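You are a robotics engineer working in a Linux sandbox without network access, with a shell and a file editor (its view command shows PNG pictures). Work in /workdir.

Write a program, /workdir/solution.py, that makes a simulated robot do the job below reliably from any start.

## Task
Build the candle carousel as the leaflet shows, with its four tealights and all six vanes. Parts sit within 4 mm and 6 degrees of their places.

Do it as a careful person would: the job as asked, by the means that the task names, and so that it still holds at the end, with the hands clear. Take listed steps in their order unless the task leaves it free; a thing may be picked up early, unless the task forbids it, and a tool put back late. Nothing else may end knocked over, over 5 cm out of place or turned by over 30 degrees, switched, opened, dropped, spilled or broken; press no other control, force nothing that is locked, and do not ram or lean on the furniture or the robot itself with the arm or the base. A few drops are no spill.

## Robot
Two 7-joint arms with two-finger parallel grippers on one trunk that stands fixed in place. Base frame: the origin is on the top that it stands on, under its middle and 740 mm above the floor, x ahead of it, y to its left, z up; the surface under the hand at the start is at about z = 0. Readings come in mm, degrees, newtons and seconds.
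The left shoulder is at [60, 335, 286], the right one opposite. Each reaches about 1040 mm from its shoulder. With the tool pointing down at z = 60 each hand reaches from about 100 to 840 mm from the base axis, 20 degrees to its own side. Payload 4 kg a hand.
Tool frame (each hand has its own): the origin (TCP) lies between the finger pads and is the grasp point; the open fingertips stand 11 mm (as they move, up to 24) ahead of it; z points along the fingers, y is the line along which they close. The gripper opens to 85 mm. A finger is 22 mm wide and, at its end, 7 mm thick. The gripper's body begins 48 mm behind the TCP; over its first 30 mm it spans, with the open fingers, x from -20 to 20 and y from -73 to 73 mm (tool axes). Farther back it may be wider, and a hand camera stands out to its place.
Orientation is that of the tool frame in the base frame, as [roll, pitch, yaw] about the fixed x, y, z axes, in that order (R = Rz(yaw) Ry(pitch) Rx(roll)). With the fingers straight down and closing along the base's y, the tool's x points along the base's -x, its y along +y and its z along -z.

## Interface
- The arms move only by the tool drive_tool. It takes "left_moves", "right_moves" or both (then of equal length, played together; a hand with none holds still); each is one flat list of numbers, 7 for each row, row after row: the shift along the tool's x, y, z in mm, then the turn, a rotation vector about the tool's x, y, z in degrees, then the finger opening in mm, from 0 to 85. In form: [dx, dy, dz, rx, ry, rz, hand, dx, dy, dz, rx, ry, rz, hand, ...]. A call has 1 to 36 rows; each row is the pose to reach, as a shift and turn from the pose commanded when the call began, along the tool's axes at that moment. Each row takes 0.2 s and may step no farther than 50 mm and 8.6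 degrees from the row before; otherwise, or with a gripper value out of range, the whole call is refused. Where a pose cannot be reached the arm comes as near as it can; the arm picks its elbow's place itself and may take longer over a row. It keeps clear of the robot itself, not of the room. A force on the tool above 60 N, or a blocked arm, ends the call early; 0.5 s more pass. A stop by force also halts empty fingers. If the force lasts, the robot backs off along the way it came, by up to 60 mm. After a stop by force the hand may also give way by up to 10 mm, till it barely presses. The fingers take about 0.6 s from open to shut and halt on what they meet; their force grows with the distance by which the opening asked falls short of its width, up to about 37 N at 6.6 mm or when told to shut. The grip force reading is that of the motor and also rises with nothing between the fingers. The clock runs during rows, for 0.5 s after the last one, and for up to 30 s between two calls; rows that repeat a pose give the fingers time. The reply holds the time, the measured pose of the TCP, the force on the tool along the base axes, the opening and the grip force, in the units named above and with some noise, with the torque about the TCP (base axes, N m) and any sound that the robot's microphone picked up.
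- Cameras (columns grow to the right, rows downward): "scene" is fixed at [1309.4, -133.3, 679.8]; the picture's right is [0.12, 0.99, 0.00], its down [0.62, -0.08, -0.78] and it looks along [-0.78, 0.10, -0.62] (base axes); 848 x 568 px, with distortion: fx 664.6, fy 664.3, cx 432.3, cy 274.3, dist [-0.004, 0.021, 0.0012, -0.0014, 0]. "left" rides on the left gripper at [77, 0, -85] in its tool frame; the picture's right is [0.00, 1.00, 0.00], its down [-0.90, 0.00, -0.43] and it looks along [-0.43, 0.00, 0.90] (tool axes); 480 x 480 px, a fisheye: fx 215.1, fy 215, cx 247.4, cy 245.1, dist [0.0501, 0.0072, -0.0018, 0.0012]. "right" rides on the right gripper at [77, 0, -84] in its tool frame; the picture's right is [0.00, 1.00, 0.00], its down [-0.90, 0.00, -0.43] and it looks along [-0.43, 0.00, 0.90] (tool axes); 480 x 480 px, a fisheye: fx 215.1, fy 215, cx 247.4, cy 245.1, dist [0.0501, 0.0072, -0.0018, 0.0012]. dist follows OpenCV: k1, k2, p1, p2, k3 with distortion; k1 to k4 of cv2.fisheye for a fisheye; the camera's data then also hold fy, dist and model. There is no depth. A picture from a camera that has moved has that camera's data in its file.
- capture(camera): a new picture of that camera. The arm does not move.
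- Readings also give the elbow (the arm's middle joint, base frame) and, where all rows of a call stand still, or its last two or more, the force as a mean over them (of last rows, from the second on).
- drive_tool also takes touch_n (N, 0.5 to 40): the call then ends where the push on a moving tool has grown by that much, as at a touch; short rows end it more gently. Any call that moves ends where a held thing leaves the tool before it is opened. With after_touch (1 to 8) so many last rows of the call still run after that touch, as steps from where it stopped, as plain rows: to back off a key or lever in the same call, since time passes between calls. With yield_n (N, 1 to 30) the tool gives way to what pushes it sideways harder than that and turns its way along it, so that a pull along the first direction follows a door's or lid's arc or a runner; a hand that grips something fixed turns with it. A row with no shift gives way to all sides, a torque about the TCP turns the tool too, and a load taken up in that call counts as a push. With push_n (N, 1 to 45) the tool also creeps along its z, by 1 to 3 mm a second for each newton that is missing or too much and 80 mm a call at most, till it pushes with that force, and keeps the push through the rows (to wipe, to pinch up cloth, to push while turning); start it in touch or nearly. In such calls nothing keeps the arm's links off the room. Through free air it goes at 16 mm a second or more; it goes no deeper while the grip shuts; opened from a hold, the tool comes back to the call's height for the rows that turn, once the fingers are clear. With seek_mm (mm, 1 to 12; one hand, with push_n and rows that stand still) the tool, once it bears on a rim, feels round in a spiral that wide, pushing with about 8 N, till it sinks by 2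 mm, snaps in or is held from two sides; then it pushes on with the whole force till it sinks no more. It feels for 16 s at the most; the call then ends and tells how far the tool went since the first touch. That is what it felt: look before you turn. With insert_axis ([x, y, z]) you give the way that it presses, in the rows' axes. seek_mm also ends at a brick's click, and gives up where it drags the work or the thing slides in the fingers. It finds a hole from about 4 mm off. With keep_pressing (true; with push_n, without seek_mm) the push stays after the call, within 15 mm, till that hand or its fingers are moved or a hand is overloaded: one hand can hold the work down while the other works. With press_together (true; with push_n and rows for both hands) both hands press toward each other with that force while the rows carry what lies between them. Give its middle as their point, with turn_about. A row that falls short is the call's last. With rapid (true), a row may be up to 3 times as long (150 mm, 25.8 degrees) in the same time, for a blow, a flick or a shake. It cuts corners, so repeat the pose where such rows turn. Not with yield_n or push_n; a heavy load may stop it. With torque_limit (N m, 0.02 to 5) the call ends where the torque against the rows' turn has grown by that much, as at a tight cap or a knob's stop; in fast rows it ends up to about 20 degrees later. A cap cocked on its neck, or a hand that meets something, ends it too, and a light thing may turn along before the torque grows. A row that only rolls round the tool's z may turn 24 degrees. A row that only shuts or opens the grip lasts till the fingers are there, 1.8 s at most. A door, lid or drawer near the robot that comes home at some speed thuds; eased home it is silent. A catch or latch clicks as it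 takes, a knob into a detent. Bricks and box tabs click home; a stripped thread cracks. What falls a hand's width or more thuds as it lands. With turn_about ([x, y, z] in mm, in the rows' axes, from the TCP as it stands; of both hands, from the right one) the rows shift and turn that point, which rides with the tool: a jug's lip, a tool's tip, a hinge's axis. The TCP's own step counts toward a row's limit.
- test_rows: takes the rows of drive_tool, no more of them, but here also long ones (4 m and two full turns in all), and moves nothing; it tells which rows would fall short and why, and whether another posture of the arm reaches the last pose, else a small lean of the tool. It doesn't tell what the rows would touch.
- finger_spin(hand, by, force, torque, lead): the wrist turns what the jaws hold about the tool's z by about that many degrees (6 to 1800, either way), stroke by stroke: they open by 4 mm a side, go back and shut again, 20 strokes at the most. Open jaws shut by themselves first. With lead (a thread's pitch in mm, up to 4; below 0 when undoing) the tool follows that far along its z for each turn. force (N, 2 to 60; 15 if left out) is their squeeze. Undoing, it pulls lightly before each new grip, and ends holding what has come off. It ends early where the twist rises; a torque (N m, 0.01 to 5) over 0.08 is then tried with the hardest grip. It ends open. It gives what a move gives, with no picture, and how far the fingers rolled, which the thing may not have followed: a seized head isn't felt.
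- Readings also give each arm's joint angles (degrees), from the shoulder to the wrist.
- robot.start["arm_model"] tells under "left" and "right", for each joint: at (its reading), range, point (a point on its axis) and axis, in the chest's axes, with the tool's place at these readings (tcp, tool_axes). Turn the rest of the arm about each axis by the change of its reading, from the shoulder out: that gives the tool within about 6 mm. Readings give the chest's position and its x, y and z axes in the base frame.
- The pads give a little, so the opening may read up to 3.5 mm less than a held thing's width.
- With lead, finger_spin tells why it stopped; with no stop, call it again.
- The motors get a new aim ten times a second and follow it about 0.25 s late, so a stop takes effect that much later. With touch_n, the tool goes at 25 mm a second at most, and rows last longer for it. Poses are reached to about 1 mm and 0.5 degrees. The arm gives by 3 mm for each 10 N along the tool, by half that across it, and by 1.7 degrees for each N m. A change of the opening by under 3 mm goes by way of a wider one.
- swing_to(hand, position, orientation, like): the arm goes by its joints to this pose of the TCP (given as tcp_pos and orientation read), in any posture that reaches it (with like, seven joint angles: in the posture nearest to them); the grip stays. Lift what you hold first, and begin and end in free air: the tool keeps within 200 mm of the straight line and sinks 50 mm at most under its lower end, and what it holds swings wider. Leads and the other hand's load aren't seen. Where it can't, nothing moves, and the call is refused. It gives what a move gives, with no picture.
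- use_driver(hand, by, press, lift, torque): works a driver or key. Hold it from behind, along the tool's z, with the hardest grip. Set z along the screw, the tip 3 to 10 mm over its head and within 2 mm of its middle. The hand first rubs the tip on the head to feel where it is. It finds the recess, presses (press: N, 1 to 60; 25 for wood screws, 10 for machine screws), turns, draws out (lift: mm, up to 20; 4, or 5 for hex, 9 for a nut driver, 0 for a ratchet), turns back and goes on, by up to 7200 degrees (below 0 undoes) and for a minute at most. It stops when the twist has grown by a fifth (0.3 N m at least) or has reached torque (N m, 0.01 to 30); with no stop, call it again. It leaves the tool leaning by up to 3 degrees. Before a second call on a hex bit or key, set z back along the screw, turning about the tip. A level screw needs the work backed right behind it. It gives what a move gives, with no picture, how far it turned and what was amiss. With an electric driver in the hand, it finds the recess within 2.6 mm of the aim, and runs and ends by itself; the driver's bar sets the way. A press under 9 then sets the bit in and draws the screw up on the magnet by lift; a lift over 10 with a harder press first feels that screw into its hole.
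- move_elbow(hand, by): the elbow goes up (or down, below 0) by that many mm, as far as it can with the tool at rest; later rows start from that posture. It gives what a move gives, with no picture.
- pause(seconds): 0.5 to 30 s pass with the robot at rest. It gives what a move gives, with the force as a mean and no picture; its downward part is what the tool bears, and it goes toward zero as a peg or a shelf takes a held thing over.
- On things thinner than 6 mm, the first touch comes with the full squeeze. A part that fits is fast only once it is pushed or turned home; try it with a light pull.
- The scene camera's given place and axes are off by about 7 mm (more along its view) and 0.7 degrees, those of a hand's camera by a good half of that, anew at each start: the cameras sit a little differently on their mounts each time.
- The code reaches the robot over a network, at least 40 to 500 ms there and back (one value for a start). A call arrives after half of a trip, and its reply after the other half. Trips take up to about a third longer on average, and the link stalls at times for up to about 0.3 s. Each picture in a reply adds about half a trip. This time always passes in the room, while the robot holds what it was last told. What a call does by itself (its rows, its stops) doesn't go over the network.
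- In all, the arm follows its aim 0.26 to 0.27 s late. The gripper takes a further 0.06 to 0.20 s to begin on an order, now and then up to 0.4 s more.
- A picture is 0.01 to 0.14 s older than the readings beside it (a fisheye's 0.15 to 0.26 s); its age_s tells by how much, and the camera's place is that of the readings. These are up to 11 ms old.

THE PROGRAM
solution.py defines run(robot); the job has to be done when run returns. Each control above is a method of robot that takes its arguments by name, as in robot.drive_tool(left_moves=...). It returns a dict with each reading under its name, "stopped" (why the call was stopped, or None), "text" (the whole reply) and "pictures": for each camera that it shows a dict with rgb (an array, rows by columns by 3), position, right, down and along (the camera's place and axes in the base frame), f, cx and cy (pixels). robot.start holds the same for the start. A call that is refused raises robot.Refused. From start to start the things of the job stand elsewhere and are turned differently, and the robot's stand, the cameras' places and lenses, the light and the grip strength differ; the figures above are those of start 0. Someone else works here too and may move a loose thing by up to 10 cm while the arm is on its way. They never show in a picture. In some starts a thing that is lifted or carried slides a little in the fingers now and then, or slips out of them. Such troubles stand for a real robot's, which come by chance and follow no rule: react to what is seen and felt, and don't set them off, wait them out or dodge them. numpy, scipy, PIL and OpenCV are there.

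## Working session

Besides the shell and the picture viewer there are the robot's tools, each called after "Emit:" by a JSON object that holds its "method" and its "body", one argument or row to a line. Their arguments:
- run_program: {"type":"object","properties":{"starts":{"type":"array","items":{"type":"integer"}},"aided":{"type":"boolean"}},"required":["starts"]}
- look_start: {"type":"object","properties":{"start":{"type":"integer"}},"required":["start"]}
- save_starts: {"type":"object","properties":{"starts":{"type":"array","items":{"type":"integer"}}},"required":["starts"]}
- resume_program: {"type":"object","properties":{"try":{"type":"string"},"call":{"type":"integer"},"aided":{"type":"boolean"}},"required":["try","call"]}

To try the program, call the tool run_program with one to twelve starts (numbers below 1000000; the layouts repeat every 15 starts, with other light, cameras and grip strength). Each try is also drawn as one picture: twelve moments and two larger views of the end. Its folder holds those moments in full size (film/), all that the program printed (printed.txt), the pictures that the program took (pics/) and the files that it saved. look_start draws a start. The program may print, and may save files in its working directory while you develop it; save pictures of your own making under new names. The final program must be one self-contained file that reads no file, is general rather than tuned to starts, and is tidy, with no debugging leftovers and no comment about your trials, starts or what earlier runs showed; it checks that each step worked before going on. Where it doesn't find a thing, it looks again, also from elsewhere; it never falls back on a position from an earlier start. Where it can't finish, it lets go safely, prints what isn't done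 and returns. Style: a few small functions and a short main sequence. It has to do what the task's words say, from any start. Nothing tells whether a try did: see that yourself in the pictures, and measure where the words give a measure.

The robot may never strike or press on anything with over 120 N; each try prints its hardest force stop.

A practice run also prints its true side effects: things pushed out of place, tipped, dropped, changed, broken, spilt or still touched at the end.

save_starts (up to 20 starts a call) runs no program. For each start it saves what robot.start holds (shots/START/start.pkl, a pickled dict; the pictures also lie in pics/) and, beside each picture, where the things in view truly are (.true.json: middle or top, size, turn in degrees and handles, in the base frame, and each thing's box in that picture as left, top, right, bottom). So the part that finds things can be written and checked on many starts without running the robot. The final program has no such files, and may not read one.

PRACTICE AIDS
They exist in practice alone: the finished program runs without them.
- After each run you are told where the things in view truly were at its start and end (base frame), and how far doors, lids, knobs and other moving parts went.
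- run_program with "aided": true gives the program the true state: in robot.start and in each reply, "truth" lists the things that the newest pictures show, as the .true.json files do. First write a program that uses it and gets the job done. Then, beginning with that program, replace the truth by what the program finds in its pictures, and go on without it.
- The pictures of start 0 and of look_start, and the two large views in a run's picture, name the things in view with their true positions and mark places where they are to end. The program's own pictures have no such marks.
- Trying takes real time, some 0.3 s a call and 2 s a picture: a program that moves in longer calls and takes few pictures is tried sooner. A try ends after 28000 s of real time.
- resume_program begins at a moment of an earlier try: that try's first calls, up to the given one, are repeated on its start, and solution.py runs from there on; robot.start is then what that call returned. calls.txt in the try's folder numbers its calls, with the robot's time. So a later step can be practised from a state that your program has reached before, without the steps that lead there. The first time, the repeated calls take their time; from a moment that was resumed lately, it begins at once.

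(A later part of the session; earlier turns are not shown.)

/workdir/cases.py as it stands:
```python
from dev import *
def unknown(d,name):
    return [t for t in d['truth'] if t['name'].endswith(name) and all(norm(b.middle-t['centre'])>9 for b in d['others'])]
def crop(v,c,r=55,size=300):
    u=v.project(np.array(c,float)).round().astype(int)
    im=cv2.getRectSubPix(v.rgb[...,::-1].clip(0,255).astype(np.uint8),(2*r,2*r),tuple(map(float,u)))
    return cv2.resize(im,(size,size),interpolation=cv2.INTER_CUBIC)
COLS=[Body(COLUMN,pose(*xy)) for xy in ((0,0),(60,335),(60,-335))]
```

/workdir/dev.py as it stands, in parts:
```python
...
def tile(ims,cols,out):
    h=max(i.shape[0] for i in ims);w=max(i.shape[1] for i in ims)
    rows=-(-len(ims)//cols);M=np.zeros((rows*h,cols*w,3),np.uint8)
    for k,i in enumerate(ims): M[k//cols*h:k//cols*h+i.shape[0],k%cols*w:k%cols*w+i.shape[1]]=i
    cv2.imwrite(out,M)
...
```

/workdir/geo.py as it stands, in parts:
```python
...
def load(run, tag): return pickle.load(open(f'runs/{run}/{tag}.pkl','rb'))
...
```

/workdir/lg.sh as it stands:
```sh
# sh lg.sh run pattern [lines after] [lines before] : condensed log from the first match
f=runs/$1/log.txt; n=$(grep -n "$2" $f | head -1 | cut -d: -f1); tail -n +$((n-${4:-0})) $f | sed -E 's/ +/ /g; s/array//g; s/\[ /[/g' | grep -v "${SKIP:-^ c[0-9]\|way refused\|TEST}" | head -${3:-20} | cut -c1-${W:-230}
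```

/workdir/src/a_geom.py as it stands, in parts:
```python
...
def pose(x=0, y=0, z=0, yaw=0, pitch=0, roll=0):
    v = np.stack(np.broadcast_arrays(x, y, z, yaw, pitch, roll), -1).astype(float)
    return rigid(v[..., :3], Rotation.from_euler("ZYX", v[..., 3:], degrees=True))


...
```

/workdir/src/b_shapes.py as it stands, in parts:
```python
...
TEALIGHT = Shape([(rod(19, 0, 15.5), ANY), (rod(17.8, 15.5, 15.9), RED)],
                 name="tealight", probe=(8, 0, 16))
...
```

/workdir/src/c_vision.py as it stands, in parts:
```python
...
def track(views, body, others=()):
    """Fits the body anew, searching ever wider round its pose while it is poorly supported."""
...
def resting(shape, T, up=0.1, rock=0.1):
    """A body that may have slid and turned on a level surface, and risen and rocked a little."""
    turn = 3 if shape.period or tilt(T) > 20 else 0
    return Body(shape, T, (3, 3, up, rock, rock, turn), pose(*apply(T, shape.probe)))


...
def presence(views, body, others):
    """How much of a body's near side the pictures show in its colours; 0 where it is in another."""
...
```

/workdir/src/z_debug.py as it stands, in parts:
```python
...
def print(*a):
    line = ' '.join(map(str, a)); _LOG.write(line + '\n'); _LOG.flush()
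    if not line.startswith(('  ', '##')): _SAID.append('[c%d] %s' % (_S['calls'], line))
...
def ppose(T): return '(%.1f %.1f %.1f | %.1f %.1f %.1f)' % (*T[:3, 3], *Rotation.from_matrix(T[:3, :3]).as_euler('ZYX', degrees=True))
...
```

```bash
cd /workdir && W=200 SKIP='way refused\|found' sh lg.sh 019_start102 '## plan' 44 0 | sed -E 's/ t[0-9]+\/[0-9]+//; s/ d\[[^]]*\]//'
```

```text
## plan tealight right True cost 29 ((0, 0, 12), ([0., 0., 29., 135., 0., 0.]), ([734., -139., 38., 135., -0., -0.]))
 c57 r n20 p[734. -139.5 77. ] o[135.2 -0.2 -0.1] F[0.4 0.7 -0.2] w54.1 j22,69,28,32,-26,82,-52 e431 
 c59 l n14 p[558.9 176.6 133.8] o[-110.1 -25.1 0.1] F[1.4 0.7 0. ] w85.1 j10,43,12,82,-34,68,-53 e590 
## pre-grasp [n10] | tealight (733.3 -137.9 8.9 | 0.0 -0.1 0.1) s0.82 TRUE y134 t0 was (733.8 -139.4 8.9 | -0.0 -0.0 0.1)
 c61 r n4 p[733.7 -137.9 65.2] o[135.2 -0.2 -0.1] F[-0.7 -0.4 0. ] w54.1 j22,69,28,33,-27,80,-52 e429 touch_n=4 
 c62 r n8 p[733.4 -137.3 37.9] o[135.2 -0.2 -0.1] F[0.1 -0.2 -0.6] w54.1 j22,71,27,35,-27,77,-51 e418 touch_n=4 
 c63 r n1 p[733.4 -137.4 37.7] o[135.2 -0.2 -0.1] F[-0.2 0.4 -0.9] w38.0 j22,71,27,35,-27,77,-51 e418 
 c64 r n6 p[732.8 -137. 69.5] o[135.2 -0.2 -0.1] F[0.2 0. 0.1] w38.0 j22,69,27,33,-26,80,-52 e433 
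## DROP tealight at (733.4 -137.5 54.1 | 115.6 -0.2 -0.1)
 c66 r n22 p[732.9 -137.8 84.2] o[-109.2 -0.2 -0.2] F[1.2 -0.7 -0.7] w0.0 j18,68,12,31,-11,81,58 e441 dropped 
the tealight slipped out of the fingers
 c68 l n15 p[525.8 240.2 243.8] o[150. -11.2 -0.1] F[0.3 0.2 -0.5] w85.1 j12,33,-1,73,4,84,15 e636 
 c69 l n14 p[500.1 289.7 330.8] o[69.8 -0.1 -0.1] F[-0.4 0.2 0.6] w85.1 j-8,19,-19,79,6,81,99 e684 
 c71 r n17 p[656.4 -96.3 207.1] o[151.4 20. -0.3] F[0. 0. 0.7] w84.9 j50,46,45,68,-19,61,-41 e570 
 c74 r n8 p[649.5 -162.9 206.4] o[-163.5 20.4 -0.2] F[1. 0.6 0.1] w84.9 j29,33,22,85,-20,44,16 e636 
 c77 r n8 p[690.9 -214.2 205.6] o[-118.7 20.5 0. ] F[0.5 0.4 -0.1] w84.9 j4,42,4,67,-23,62,69 e598 
## locate [n11] | tealight (735.9 -136.2 9.3 | -0.1 -4.9 4.1) s0.94 TRUE y-124 t0 UNKNOWN tealight[734. -137. 17.] y-124 t0
 c80 r n14 p[673. -101.7 97.1] o[151.4 20.2 -0.2] F[0.2 0.2 0.9] w84.9 j50,56,45,73,-27,49,-37 e516 
 c83 r n8 p[666.6 -157.1 98. ] o[-163.9 20.5 -0.3] F[0.3 1. -0.4] w84.9 j25,43,16,88,-24,30,20 e589 
 c86 r n8 p[701.4 -200.2 98.6] o[-118.8 20.2 0.2] F[0.3 0.9 0.5] w84.9 j1,50,-4,71,-18,48,68 e553 
## locate [n12] | tealight (734.8 -136.9 22.5 | 179.5 3.3 177.5) s0.81 TRUE y-124 t0 UNKNOWN 
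## seek cpu 35
## plan tealight right True cost inf None
## plan tealight left True cost inf None
## plan tealight right False cost 123 ((0, 0, 4), ([1., 1., -10., -135., 5., -180.]), ([733., -136., 33., -46., -6., 4.]))
## plan tealight left False cost 99 ((0, 0, 4), ([0., 12., -10., -90., 40., -180.]), ([734., -125., 33., -93., -37., 4.]))
 c89 r n17 p[729.1 -135.3 77.2] o[-45.9 -5.6 4.4] F[-0.6 -0.4 0.4] w54.6 j15,61,-6,49,10,63,112 e491 
 c90 r n1 p[729.3 -136.3 71.7] o[-45.9 -5.6 4.3] F[0.2 -0.2 -0.4] w54.6 j14,61,-6,49,10,63,112 e485 touch_n=5 
## pre-grasp [n13] | tealight (735.7 -137.9 22.5 | -176.3 3.2 177.7) s0.71 TRUE y-124 t0 was (734.8 -136.9 22.5 | 179.5 3.3 177.5)
 c92 r n4 p[731. -138.2 58.7] o[-41.9 -5.6 4.3] F[-0.3 -0.6 -0.1] w54.6 j14,62,-6,50,9,61,117 e485 touch_n=4 
 c93 r n8 p[734.9 -136.9 32.2] o[-41.9 -5.6 4.2] F[-0.4 -0.3 1. ] w54.5 j14,64,-6,49,9,59,116 e465 touch_n=4 row 8: TOUCH 
 c94 r n1 p[734.7 -136.8 34.6] o[-41.9 -5.6 4.3] F[0.1 -0.5 -0.4] w54.1 j14,64,-6,49,9,59,116 e468 
 c95 r n1 p[734.7 -136.8 34.4] o[-41.9 -5.6 4.3] F[-0.2 -1.5 0.2] w38.3 j14,64,-6,49,9,59,116 e468 
 c96 r n5 p[734.6 -136.5 65.3] o[-41.9 -5.6 4.4] F[1.3 -0.7 -0.2] w38.3 j14,62,-6,48,9,63,117 e480 
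 c98 r n13 p[576.7 -191.8 82.5] o[-90.4 31.5 2.3] F[-1.2 0.2 -0.1] w38.3 j-15,47,-20,93,-24,42,109 e574 
 c99 r n13 p[553.7 -181.5 88.4] o[-112.3 49.2 2. ] F[0.7 -0.2 0.5] w38.3 j-41,57,-49,114,-47,11,127 e513 row 7: the arm was blocked (upper arm on something outside); the 
the right hand was held up on its way
 ELBOW {'hand': 'right', 'by': 400} [340.6, -434.9, 580.5]
 c102 r n9 p[519. -197.1 218.7] o[-134.7 64.8 0. ] F[0.1 -0.4 -0.4] w38.3 j-29,30,-19,138,-117,50,172 e653 {'hardest press of base, trunk or arm so far': '75 N', 'stops s
 c103 r n17 p[524.9 -198.9 214.7] o[-132. 65.9 3.6] F[-0.1 -0.6 -0.2] w38.3 j-23,31,-12,138,-119,54,174 e646 touch_n=5 row 3: the arm was blocked (hand on something outside)
 c104 r n3 p[523.9 -197.4 233.6] o[-132.2 65.9 3.4] F[0.3 1. -0.5] w38.3 j-25,27,-14,138,-117,52,170 e660 {'the right wrist leant on something, up to 8 N': '', 'hardest press
the right hand met something on its way down
 c106 r n12 p[519.4 -198.2 216.4] o[-135.4 65.2 -0.6] F[0.1 0.1 -0.2] w38.3 j-25,30,-13,138,-116,53,171 e649 {'hardest press of base, trunk or arm so far': '75 N', 'stops so
 c107 r n17 p[524.4 -198.6 215.5] o[-132.4 66.1 2.7] F[-0.3 0.2 0.5] w38.3 j-24,31,-13,138,-118,54,174 e647 touch_n=5 row 3: the arm was blocked (hand on something outside);
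```

```bash
cd /workdir && W=900 sh lg.sh 019_start104 'scan .n8' 8 | tail -n +2| sed -E 's/ \([^)]*\)//g; s/ y-?[0-9]+ t[0-9]+//g'; W=500 sh lg.sh 019_start102 'locate .n12' 1 1; cat > t.py <<'E'
from cases import *
d=load('019_start104',9);ims=[]
for v in d['views']: ims.append(crop(v,(760,-280,22),110,450))
d=load('019_start102',12)
for v in d['views']: ims.append(crop(v,(734,-137,17),45,450))
tile(ims,3,'v/a.png')
for T in (pose(734.3,-137,9),d['bodies'][0].T):
    b=track(d['views'],resting(TEALIGHT,T,2,3),d['others']);print(ppose(b.T),b.support,presence(d['views'],b,d['others']))
E
python3 t.py
```

```text
## found
## scan [n9] | vane s0.93 TRUE d[1.4 -2.1 0.3]
## found
## scan [n10]
Traceback:
 File "solution.py", line 1617, in run
 _run(_Spy(robot))
## found | tealight (734.8 -136.9 22.5 | 179.5 3.3 177.5) s0.81 | tealight (735.1 -136.9 21.1 | -175.2 1.0 178.0) s0.81 | tealight (735.0 -136.8 21.3 | -180.0 1.4 178.9) s0.80 | tealight (735.1 -136.8 7.4 | -0.0 0.2 -0.7) s0.72
(735.19 -136.49 8.95 | -0.0 -0.5 0.8) 0.7311827956989247 0.7456684382999071
(734.82 -136.85 22.06 | 179.4 2.3 178.5) 0.9699248120300752 0.5
```

View /workdir/v/a.png

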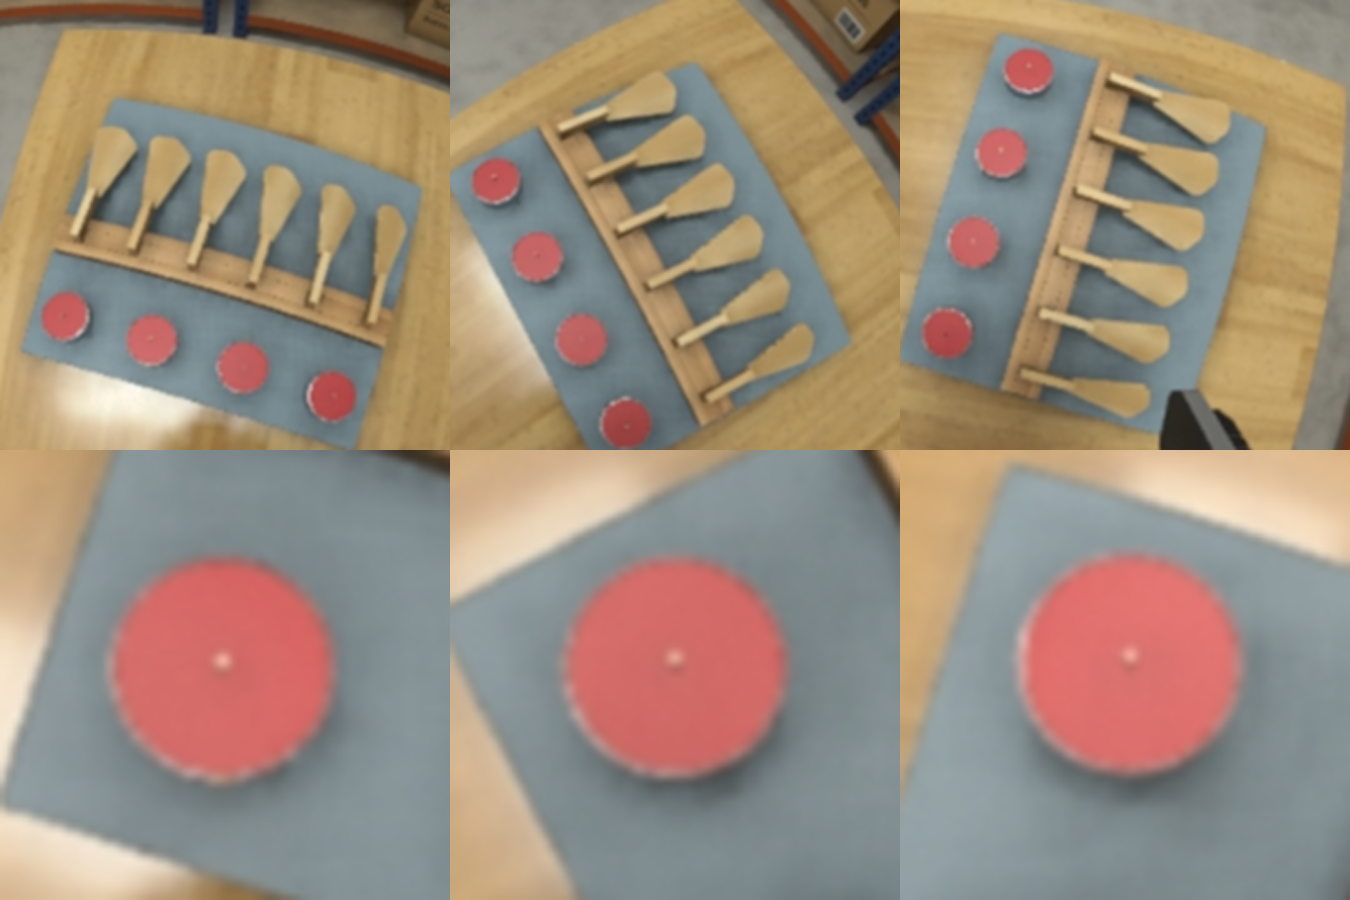

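```bash
cd /workdir && wc -l src/*.py && cat build.sh && cat src/a_geom.py src/b_shapes.py
```

```text
   87 src/a_geom.py
  156 src/b_shapes.py
  280 src/c_vision.py
  367 src/d_arm.py
  145 src/e_work.py
  455 src/f_grasp.py
  130 src/z_debug.py
 1620 total
# [DROPS='[{...}]'] sh build.sh [checkpoint file]
cd /workdir; cat src/[a-z]_*.py > solution.py
if [ -n "$DROPS" ]; then sed -i "s/^_DROPS = .*# DROPS/_DROPS = $DROPS/" solution.py; fi
if [ -n "$1" ]; then echo "_RESUME = pickle.loads(base64.b64decode('$(base64 -w0 $1)'))" >> solution.py; else echo "_RESUME = None" >> solution.py; fi
python3 -m py_compile solution.py
"""Builds the candle carousel: tealights and posts, spindle, bridge, hub, vanes.

Every part has a small solid model. Its edges are fitted to the pictures of the hand
cameras where it lies, while it is held and after it is let go, so that each grasp and each
insertion is aimed by what was just seen and is checked afterwards. One hand works while the
other watches from the side. Units are mm, degrees and newtons.
"""
import collections
import contextlib
import functools
import itertools

import cv2
import numpy as np
from scipy.spatial import ConvexHull, cKDTree
from scipy.spatial.transform import Rotation

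inv, norm = np.linalg.inv, np.linalg.norm
random = np.random.default_rng(0)


# ------------------------------------------------------------------ geometry
# A pose is a 4 x 4 matrix. These helpers also take and give stacks of poses.

def rigid(shift, turn):
    T = np.zeros((*shift.shape[:-1], 4, 4))
    T[..., :3, :3], T[..., :3, 3], T[..., 3, 3] = turn.as_matrix(), shift, 1
    return T


def pose(x=0, y=0, z=0, yaw=0, pitch=0, roll=0):
    v = np.stack(np.broadcast_arrays(x, y, z, yaw, pitch, roll), -1).astype(float)
    return rigid(v[..., :3], Rotation.from_euler("ZYX", v[..., 3:], degrees=True))


def twist(v):
    """The pose for a shift and a rotation vector."""
    v = np.array(v, float)
    return rigid(v[..., :3], Rotation.from_rotvec(v[..., 3:], degrees=True))


def untwist(T):
    return np.r_[T[:3, 3], Rotation.from_matrix(T[:3, :3]).as_rotvec(degrees=True)]


def apply(T, points):
    moved = np.atleast_2d(points) @ T[..., :3, :3].swapaxes(-1, -2) + T[..., None, :3, 3]
    return moved[..., 0, :] if np.ndim(points) == 1 else moved


def shifted(T, by):
    return pose(*np.transpose(by)) @ T


def unit(v):
    return v / (norm(v, axis=-1, keepdims=True) + 1e-12)


def bearing(v):
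    return np.degrees(np.arctan2(v[..., 1], v[..., 0]))


def toward(angle):
    return np.array([np.cos(np.radians(angle)), np.sin(np.radians(angle)), 0])


def wrap(angle, period=360):
    return (angle + period / 2) % period - period / 2


def tilt(T):
    return np.degrees(np.arccos(np.clip(T[..., 2, 2], -1, 1)))


def over(value, limit):
    return np.maximum(0, value - limit)


def grid(*axes):
    return np.array(list(itertools.product(*axes)), float)


def span(half, step):
    n = int(round(half / step))
    return np.arange(-n, n + 1) * float(step)


# ------------------------------------------------------------------ shapes

RED, BROWN, DOWEL, WOOD, BRASS, ANY = 1, 22, 29, 34, 40, np.nan    # hues


def circle(r, z, x=0, y=0):
    a = np.linspace(0, 2 * np.pi, 24 if r < 12 else 40 if r < 50 else 90, endpoint=False)
    return np.c_[x + r * np.cos(a), y + r * np.sin(a), np.full(len(a), z)]


def rod(r, z0, z1, x=0, y=0):
    return np.r_[circle(r, z0, x, y), circle(r, z1, x, y)]


def box(xs, ys, zs):
    return grid(xs, ys, zs)


class Shape:
    """Convex solids, each with a hue, and level outlines whose left side is the darker.

    The probe is a point that shows the shape's main hue. The shape looks the same after a
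    turn by its period about z; a round one has none. Upright on its mat, it is hidden up to
    the height of its holder.
    """

    def __init__(self, solids, outlines=(), name="", probe=(0, 0, 0), period=0, holder=-1):
        self.name, self.probe, self.period, self.holder = name, probe, period, holder
        self.main_hue = next((hue for _, hue in solids if not np.isnan(hue)), ANY)
        self.planes, self.balls, edges, patches = [], [], [], []
        for corners, hue in solids:
            hull = ConvexHull(corners)
            faces = hull.equations
            self.planes.append(np.unique(faces.round(4), axis=0))
            middle = corners.mean(0)
            self.balls.append((middle, norm(corners - middle, axis=1).max()))
            for triangle in corners[hull.simplices]:
                count = random.poisson(norm(np.cross(*np.diff(triangle, axis=0))) / 80)
                patches += [(p, hue) for p in random.dirichlet((1, 1, 1), count) @ triangle]
            for i, k in itertools.product(range(len(faces)), range(3)):
                j = hull.neighbors[i, k]
                if i < j and faces[i, :3] @ faces[j, :3] < 0.9995:
                    a, b = corners[np.delete(hull.simplices[i], k)]
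                    n, m = faces[i, :3], faces[j, :3]
                    edges.append((a, b, n, m, n + m, hue, False))
        up = np.array([0, 0, 1.0])
        for line in outlines:
            for a, b in zip(line, np.roll(line, -1, axis=0)):
                edges.append((a, b, up, up, np.cross(b - a, up), ANY, True))
        samples = []
        for a, b, n, m, out, hue, drawn in edges:
            count = max(1, int(round(norm(b - a) / 3)))
            for t in (np.arange(count) + 0.5) / count:
                samples.append((a + t * (b - a), unit(b - a), n, m, unit(out), hue, drawn))
        (self.points, self.along, self.face_a, self.face_b, self.outward,
         self.hue, self.drawn) = map(np.array, zip(*samples))
        self.patches, self.patch_hue = map(np.array, zip(*patches))    # points on the faces
        self.sharp = self.drawn | ((self.face_a * self.face_b).sum(1) < 0.7)
        self.corners = box(*zip(self.points.min(0), self.points.max(0)))
        self.middle = self.corners.mean(0)
        self.marks = self.corners if period else self.corners[:2] * (0, 0, 1)    # they tell poses apart
        self.outline = np.vstack([c[::1 + len(c) // 30] for c, _ in solids] + [self.points[::60]])

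    def facing(self, eye):
        """The edge samples that are outlines or creases as seen from the eye."""
        ray = unit(eye - self.points)
        a, b = (ray * self.face_a).sum(1), (ray * self.face_b).sum(1)
        return np.flatnonzero((a * b < 0) | (self.sharp & (np.minimum(a, b) > 0.12)))

    def hides(self, points, eye):
        """Which points lie behind or within the solids as seen from the eye."""
        hidden = np.zeros(len(points), bool)
        rays = unit(points - eye)
        for planes, (middle, radius) in zip(self.planes, self.balls):
            near = np.flatnonzero((rays @ (middle - eye)) ** 2 > norm(middle - eye) ** 2 - radius ** 2)
            if len(near) == 0:
                continue
            start = points[near] @ planes[:, :3].T + planes[:, 3] + 0.25
            slope = (eye - points[near]) @ planes[:, :3].T
            t = -start / np.where(abs(slope) < 1e-9, 1e-9, slope)
            enter = np.where(slope <= -1e-9, t, 0).max(1, initial=0)
            leave = np.where(slope > -1e-9, t, 1).min(1, initial=1)
            hidden[near] |= enter < leave
        return hidden

    def distance(self, points):
        """A lower bound of the distance from the solids to the nearest of the points."""
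        return min((points @ p[:, :3].T + p[:, 3]).max(1).min() for p in self.planes)


def slot(angle):
    corners = [[SLOT + dx * 6.3, dy * 3.8, 20] for dx, dy in ((-1, -1), (1, -1), (1, 1), (-1, 1))]
    return apply(pose(yaw=angle), corners)


def blade():
    outline = [(32, 6), (89, 18), (95.5, 11), (98, 3)]
    corners = [(x, s * y, z) for x, y in outline for s in (-1, 1) for z in (-1.2, 1.2)]
    return apply(pose(z=18, roll=25), corners)


def fingertip(opening):
    """How far the fingertips stand ahead of the TCP."""
    return np.sqrt(57 ** 2 - (opening / 2 - 6) ** 2) - 33


@functools.cache
def gripper(opening, with_camera=True):
    tip, y = fingertip(opening), opening / 2
    solids = [box((-20, 20), (-40, 40), (-78, -48)), rod(46, -310, -90),
              box((-66, -38), (-16, 16), (-115, -82))]
    for side in ([1, 1, 1], [1, -1, 1]):
        solids.append(np.r_[box((-11.5, 11.5), (y, y + 8), [tip + 0.5]),
                            box((-11.5, 11.5), (y, y + 15), [tip - 38])] * side)
        solids.append(np.r_[box((-19, 19), (y + 1, y + 30), [tip - 33]),
                            box((-20, 20), (6, 54 + y / 2), (-78, -55))] * side)
    if with_camera:
        solids.append(box((58, 104), (-18, 18), (-125, -76)))
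    return Shape([(corners, ANY) for corners in solids])


SPAN, SLOT, MAT = 58, 20, 9    # socket and slot distances from the axis; the mats' thickness
RINGS = [76 * toward(a)[:2] for a in (50, 130, 230, 310)]
HEXAGON = [34.64 * toward(a)[:2] for a in range(30, 390, 60)]

BASE = Shape([(rod(105, 0, 18), BROWN), (rod(11, 18, 42), BRASS)]
             + [(rod(12.5, 18, 35, x), BROWN) for x in (-SPAN, SPAN)],
             [circle(4.3, 42)] + [circle(7.8, 35, x) for x in (-SPAN, SPAN)]
             + [circle(20.5, 24, *c) for c in RINGS] + [circle(23, 24, *c)[::-1] for c in RINGS],
             name="base", probe=(0, 40, 18), period=180)
POST = Shape([(np.r_[circle(5.5, 0), rod(7, 1.5, 128)], DOWEL), (rod(4.5, 128, 143), DOWEL)],
             name="post", probe=(0, 0, 70), holder=23)
TEALIGHT = Shape([(rod(19, 0, 15.5), ANY), (rod(17.8, 15.5, 15.9), RED)],
                 name="tealight", probe=(8, 0, 16))
SPINDLE = Shape([(rod(2.5, 0, 22), ANY), (rod(38, 22, 27), WOOD), (rod(7, 27, 104.5), DOWEL),
                 (rod(3, 104.5, 170), ANY)],
                name="spindle", probe=(0, 0, 90), holder=31)
BRIDGE = Shape([(box((-72, 72), (-11, 11), (0, 12)), BROWN)],
               [circle(5, 12, -SPAN), circle(4, 12), circle(5, 12, SPAN)],
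               name="bridge", probe=(20, 0, 12), period=180)
HUB = Shape([(np.array([(*c, z) for c in HEXAGON for z in (0, 20)]), RED),
             (np.r_[rod(8, 20, 44), circle(6, 46)], RED)],
            [slot(a) for a in range(0, 360, 60)],
            name="hub", probe=(0, 0, 46), period=60)
VANE = Shape([(np.r_[box((-5, 5), (-2.5, 2.5), [-2]), box((-6, 6), (-3.5, 3.5), (0, 12))], WOOD),
              (box((-6, 36), (-3.5, 3.5), (12, 24)), WOOD), (blade(), WOOD)],
             name="vane", probe=(70, 0, 19), period=360, holder=23)
COLUMN = Shape([(rod(48, 0, 340), ANY)], name="column")    # what the arms and the mast stand on
HOLDERS = {    # what the parts are laid out in
    POST: Shape([(rod(14.5, MAT, 23), ANY)]), SPINDLE: Shape([(rod(10, MAT, 31), ANY)]),
    BRIDGE: Shape([(box((x - 5, x + 5), (-18, 18), (MAT, 21)), ANY) for x in (-36, 36)]),
    VANE: Shape([(box((-14, 14), (-23, 23), (MAT, 23)), ANY)]),
}
```

```bash
cd /workdir && cat src/c_vision.py
```

```text
# ------------------------------------------------------------------ vision

class Body:
    """A shape at a pose. A fit may move it by about `give`, along and about the axes of `frame`."""

    def __init__(self, shape, T, give=(0,) * 6, frame=None):
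        self.shape, self.T, self.give = shape, T, np.array(give, float)
        self.frame = pose(*T[:3, 3]) if frame is None else frame
        self.support = 0.0

    @property
    def points(self):
        return apply(self.T, self.shape.points)

    @property
    def middle(self):
        return apply(self.T, self.shape.middle)

    def hides(self, points, eye):
        return self.shape.hides(apply(inv(self.T), points), apply(inv(self.T), eye))

    def distance(self, points):
        return self.shape.distance(apply(inv(self.T), points))

    def moved(self, v):
        return self.frame @ twist(v) @ inv(self.frame) @ self.T


class View:
    """A picture of a fisheye hand camera, with the camera's pose."""

    def __init__(self, picture, hand, mount):
        self.hand, self.lens = hand, picture
        u, _, v = np.linalg.svd(np.array([picture[k] for k in ("right", "down", "along")]).T)
        self.T = pose(*picture["position"])
        self.T[:3, :3] = u @ v
        self.T = self.T @ mount
        self.rgb = np.array(picture["rgb"], np.float32)
        red, green, blue = np.moveaxis(self.rgb, -1, 0)
        red += (red > 245) * over(green + 0.7 * (green - blue), red)    # overexposed wood would be yellow
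        self.hsv = cv2.cvtColor(cv2.GaussianBlur(self.rgb, (0, 0), 0.7) / 255, cv2.COLOR_RGB2HSV)
        self.grippers, self.maps = [], {}

    @property
    def eye(self):
        return self.T[:3, 3]

    def project(self, points, T=None):
        T = self.T if T is None else T
        q = (points - T[:3, 3]) @ T[:3, :3]
        r = np.hypot(q[..., 0], q[..., 1]) + 1e-9
        angle = np.arctan2(r, q[..., 2])
        scale = angle * np.polyval([*self.lens["dist"][::-1], 1], np.minimum(angle, 1.4) ** 2) / r
        return np.stack([self.lens["f"] * scale * q[..., 0] + self.lens["cx"],
                         self.lens["fy"] * scale * q[..., 1] + self.lens["cy"]], -1)

    def inside(self, uv):
        size = np.array(self.rgb.shape[1::-1])
        return norm(uv - size / 2, axis=-1) < size.min() / 2 - 4

    def sees(self, points, others=()):
        hidden = np.any([body.hides(points, self.eye) for body in [*others, *self.grippers]], axis=0)
        return self.inside(self.project(points)) & ~hidden

    def at(self, image, uv):
        u, v = np.moveaxis(np.rint(uv).astype(int), -1, 0)
        return image[v.clip(0, image.shape[0] - 1), u.clip(0, image.shape[1] - 1)]

    def likeness(self, uv, hue):
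        """How well the pixels' colour matches a hue, from 0 to 1."""
        h, s, _ = np.moveaxis(self.at(self.hsv, uv), -1, 0)
        like = np.exp(-(wrap(h - hue) / 13) ** 2) * np.clip(s / 0.12 - 1, 0, 1)
        return np.where(np.isnan(hue), 1, like)

    def grain(self, blur):
        """Per pixel, the direction of the nearest edge as a double-angle vector, up to length 1."""
        if blur not in self.maps:
            image = cv2.GaussianBlur(np.log(self.rgb + 30), (0, 0), 0.6)
            gx, gy = (cv2.Sobel(image, cv2.CV_32F, i, 1 - i, scale=1 / 8) for i in (1, 0))
            xx, yy, xy = (cv2.GaussianBlur((a * b).sum(2), (0, 0), blur)
                          for a, b in ((gx, gx), (gy, gy), (gx, gy)))
            self.maps[blur] = np.dstack([xx - yy, 2 * xy]) / (xx + yy + 0.004)[..., None]
        return self.maps[blur]

    def samples(self, shape, T, others=()):
        """The visible edge samples of a shape: indices, pixels and outward normals."""
        eye = apply(inv(T), self.eye)
        index = shape.facing(eye)
        index = index[~shape.hides(shape.points[index], eye)]
        if tilt(T) < 8 and T[2, 3] > MAT - 2:
            index = index[apply(T, shape.points[index])[:, 2] > shape.holder]
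        for other in [*others, *self.grippers]:
            index = index[~other.hides(apply(T, shape.points[index]), self.eye)]
        uv, ahead, out = (self.project(apply(T, shape.points[index] + 0.1 * d))
                          for d in (0, shape.along[index], shape.outward[index]))
        normal = unit(ahead - uv)[:, ::-1] * [1, -1]
        normal *= np.where(((out - uv) * normal).sum(1) < 0, -1, 1)[:, None]
        keep = self.inside(uv)
        return index[keep], uv[keep], normal[keep]

    def edges(self, shape, index, uv, normal, reach):
        """For each sample, the best edge along its normal: offset in pixels and quality."""
        steps = span(reach + 1, 0.25)
        profile = 0
        for side in (-0.8, 0, 0.8):
            q = (uv + side * normal[:, ::-1] * [1, -1])[:, None] + steps[:, None] * normal[:, None]
            profile += cv2.remap(self.rgb, q.astype(np.float32), None, cv2.INTER_CUBIC) / 3
        change, steps = profile[:, 4:] - profile[:, :-4], steps[2:-2]
        rise = np.where(shape.drawn[index, None], np.maximum(change @ [0.7, 0.7, 0.1], 0),
                        norm(change, axis=2))
        contrast = rise / (profile[:, 2:-2].mean(2) + 30)
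        within = uv[:, None] + (steps[:, None] - 1.5) * normal[:, None]
        quality = (contrast ** 2 / (contrast ** 2 + 0.1 ** 2)
                   * (0.15 + 0.85 * self.likeness(within, shape.hue[index, None])))
        peak = (rise[:, 1:-1] >= rise[:, :-2]) & (rise[:, 1:-1] > rise[:, 2:])
        best = (peak * (quality * np.exp(-0.7 * (steps / reach) ** 2))[:, 1:-1]).argmax(1) + 1
        rows = np.arange(len(uv))
        a, b, c = (rise[rows, best + k] for k in (-1, 0, 1))
        fine = np.clip(0.5 * (a - c) / np.minimum(a - 2 * b + c, -1e-6), -1, 1)
        return steps[best] + 0.25 * fine, quality[rows, best] * peak[rows, best - 1]


def match(views, shape, T, poses, others=(), blur=1.2):
    """How well the shape's edges lie on the pictures' edges, for each of some poses near T."""
    total, count = np.zeros(len(poses)), 0
    for view in views:
        index, _, normal = view.samples(shape, T, others)
        every = max(1, len(index) // 50)
        index, normal = index[::every], normal[::every]
        uv = view.project(apply(poses, shape.points[index]))
        double = np.c_[normal[:, 0] ** 2 - normal[:, 1] ** 2, 2 * normal.prod(1)]
        score = (view.at(view.grain(blur), uv) * double).sum(2).clip(0, 1)
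        colour = view.likeness(uv - (1 + blur) * normal, shape.hue[index])
        total += (score * (0.15 + 0.85 * colour)).sum(1) * every
        count += len(index) * every
    return total / (count + 10)


def best_apart(scores, marks, count, gap):
    """The indices of the best scores whose marks, a few points each, lie apart."""
    scores, chosen = scores.copy(), []
    while len(chosen) < count and scores.max() > -1:
        chosen.append(scores.argmax())
        scores[norm(marks - marks[chosen[-1]], axis=-1).max(1) < gap] = -1
    return chosen


def guesses(views, body, others, wide):
    """A few poses that suit the pictures, drawn from within `wide` times the body's give."""
    moves = wide * body.give * random.uniform(-1, 1, (int(1000 * wide), 6))
    lever = norm(apply(inv(body.frame) @ body.T, body.shape.corners), axis=1).max()
    nudge = np.minimum(body.give / 2, np.repeat([1, 60 / lever], 3))
    for blur, count, scatter in ((1.8, 16, 1.2), (1.2, 8, 0.5), (1.2, 4, 0)):
        poses = body.moved(moves)
        scores = match(views, body.shape, body.T, poses, others, blur)
        best = best_apart(scores, apply(poses, body.shape.marks), count, 2.5)
        moves = np.repeat(moves[best], 80, axis=0)
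        moves += scatter * nudge * random.normal(size=moves.shape)
    return poses[best]


def refine(views, bodies, others=(), camera_give=None, reaches=(2.5, 2, 1.5, 1.2, 1.2)):
    """Fits the bodies' poses to the edges, and with camera_give also each hand's camera.

    Sets each body's support, the share of its edges that were found. Returns the cameras'
    corrections by hand.
    """
    hands = sorted({view.hand for view in views})
    give = np.concatenate([b.give for b in bodies] + [camera_give or (0,) * 6] * len(hands))
    x = np.zeros((len(bodies) + len(hands), 6))
    starts = [Body(b.shape, b.T, frame=b.frame) for b in bodies]
    cameras = [view.T for view in views]
    for reach in reaches:
        J, misses, weights, found = [], [], [], np.zeros((len(bodies), 2))
        for (view, camera), (i, body) in itertools.product(zip(views, cameras), enumerate(bodies)):
            rest = [b for b in [*bodies, *others] if b is not body]
            index, uv, normal = view.samples(body.shape, body.T, rest)
            if len(index) == 0:
                continue
            miss, quality = view.edges(body.shape, index, uv, normal, reach)
            found[i] += (np.minimum(1, 2 * quality) * (abs(miss) < 0.9)).sum(), len(index)
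            points, j = body.shape.points[index], len(bodies) + hands.index(view.hand)
            rows = np.zeros((len(index), *x.shape))
            for k, step in enumerate(0.01 * np.eye(6)):
                by_body = view.project(apply(starts[i].moved(x[i] + step), points))
                by_camera = view.project(apply(body.T, points), camera @ twist(x[j] + step))
                rows[:, i, k], rows[:, j, k] = (100 * ((q - uv) * normal).sum(1)
                                                for q in (by_body, by_camera))
            J.append(rows.reshape(len(index), -1) * give)
            misses.append(miss)
            weights.append(quality)
        if not J:
            break
        J, miss, quality = np.vstack(J), np.concatenate(misses), np.concatenate(weights)
        known, step = x.ravel() / np.maximum(give, 1e-9), np.zeros(len(give))
        for _ in range(6):
            w = quality / (1 + ((miss - J @ step) / (0.35 * reach)) ** 2) ** 2
            step = np.linalg.solve(J.T * w @ J + np.eye(len(give)), J.T @ (w * miss) - known)
        x += (step * give).reshape(x.shape)
        for body, start, v, (good, seen) in zip(bodies, starts, x, found):
            body.T, body.support = start.moved(v), good / (seen + 3)
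        for view, camera in zip(views, cameras):
            view.T = camera @ twist(x[len(bodies) + hands.index(view.hand)])
    return {hand: twist(v) for hand, v in zip(hands, x[len(bodies):])}


def track(views, body, others=()):
    """Fits the body anew, searching ever wider round its pose while it is poorly supported."""
    def fitted(T):
        trial = Body(body.shape, T, body.give, body.frame)
        refine(views, [trial], others)
        return trial

    def merit(trial):
        way = apply(trial.T, body.shape.corners) - apply(body.T, body.shape.corners)
        return trial.support - 0.02 * np.sqrt(norm(way, axis=1).mean())

    best = fitted(body.T)
    for wide, enough in ((2, 0.88), (6, 0.65)):
        if best.support < enough:
            best = max([best, *map(fitted, guesses(views, body, others, wide))], key=merit)
    body.T, body.support = best.T, best.support
    return body


def resting(shape, T, up=0.1, rock=0.1):
    """A body that may have slid and turned on a level surface, and risen and rocked a little."""
    turn = 3 if shape.period or tilt(T) > 20 else 0
    return Body(shape, T, (3, 3, up, rock, rock, turn), pose(*apply(T, shape.probe)))


def sweep(views, shape, rest, centre, radius, others):
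    """Scores and poses of a shape that lies in one way anywhere round a point, turned any way."""
    probe = apply(rest, shape.probe)
    spots = grid(span(radius, 4), span(radius, 4), [probe[2]])
    spots = spots[norm(spots[:, :2], axis=1) <= radius] + [*centre[:2], 0]
    for base in (b for b in others if b.shape is BASE):
        spots[norm((spots - base.middle)[:, :2], axis=1) < 105, 2] += 17
    hue = shape.main_hue if tilt(rest) < 45 else ANY
    spots = spots[np.max([v.likeness(v.project(spots), hue) * v.sees(spots) for v in views], axis=0) > 0.4]
    _, cells = np.unique(spots[:, :2] // 120, axis=0, return_inverse=True)
    period = shape.period if abs(rest[2, 2]) > 0.94 else 360
    for cell, yaw in itertools.product(np.unique(cells), range(0, period or 1, 5)):
        group = spots[cells == cell]
        turned = pose(yaw=yaw) @ pose(*-probe) @ rest
        poses = shifted(turned, group)
        scores = match(views, shape, shifted(turned, group.mean(0)), poses, blur=1.8)
        best = np.argsort(-scores)[:12 if period else 60]
        yield scores[best], poses[best]


def presence(views, body, others):
    """How much of a body's near side the pictures show in its colours; 0 where it is in another."""
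    points, hues = apply(body.T, body.shape.patches), body.shape.patch_hue
    if any(norm(body.middle - other.middle) < 20 or other.distance(points) < -5 for other in others):
        return 0
    shown = []
    for view in views:
        like = np.where(np.isnan(hues), 0.5, view.likeness(view.project(points), hues))
        shown += list((like * view.sees(points, others))[~body.hides(points, view.eye)])
    return np.mean(shown)


def find(views, shape, rests, centre, radius, others=(), count=1, least=0.55, **give):
    """Up to count bodies of a shape round a point, the best supported first."""
    found, kept = [], []
    for swept in filter(None, (list(sweep(views, shape, rest, centre, radius, others)) for rest in rests)):
        scores, poses = map(np.concatenate, zip(*swept))
        rough = {resting(shape, poses[i], **give): scores[i]
                 for i in best_apart(scores, apply(poses, shape.marks), 120, 10)}
        likely = sorted(rough, key=lambda body: -rough[body] * presence(views, body, others) ** 0.5)
        found += [track(views, body, others) for body in likely[:3 * count + 7 // len(rests)]]
    for body in found:
        body.support *= min(1, presence(views, body, others) / 0.72) ** 0.5
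    note("found", None, sorted(found, key=lambda body: -body.support)[:4] * (len(rests) > 1))  #D
    for body in sorted(found, key=lambda body: -body.support):
        if body.support >= least and presence(views, body, kept):
            kept.append(body)
    return kept[:count]
```

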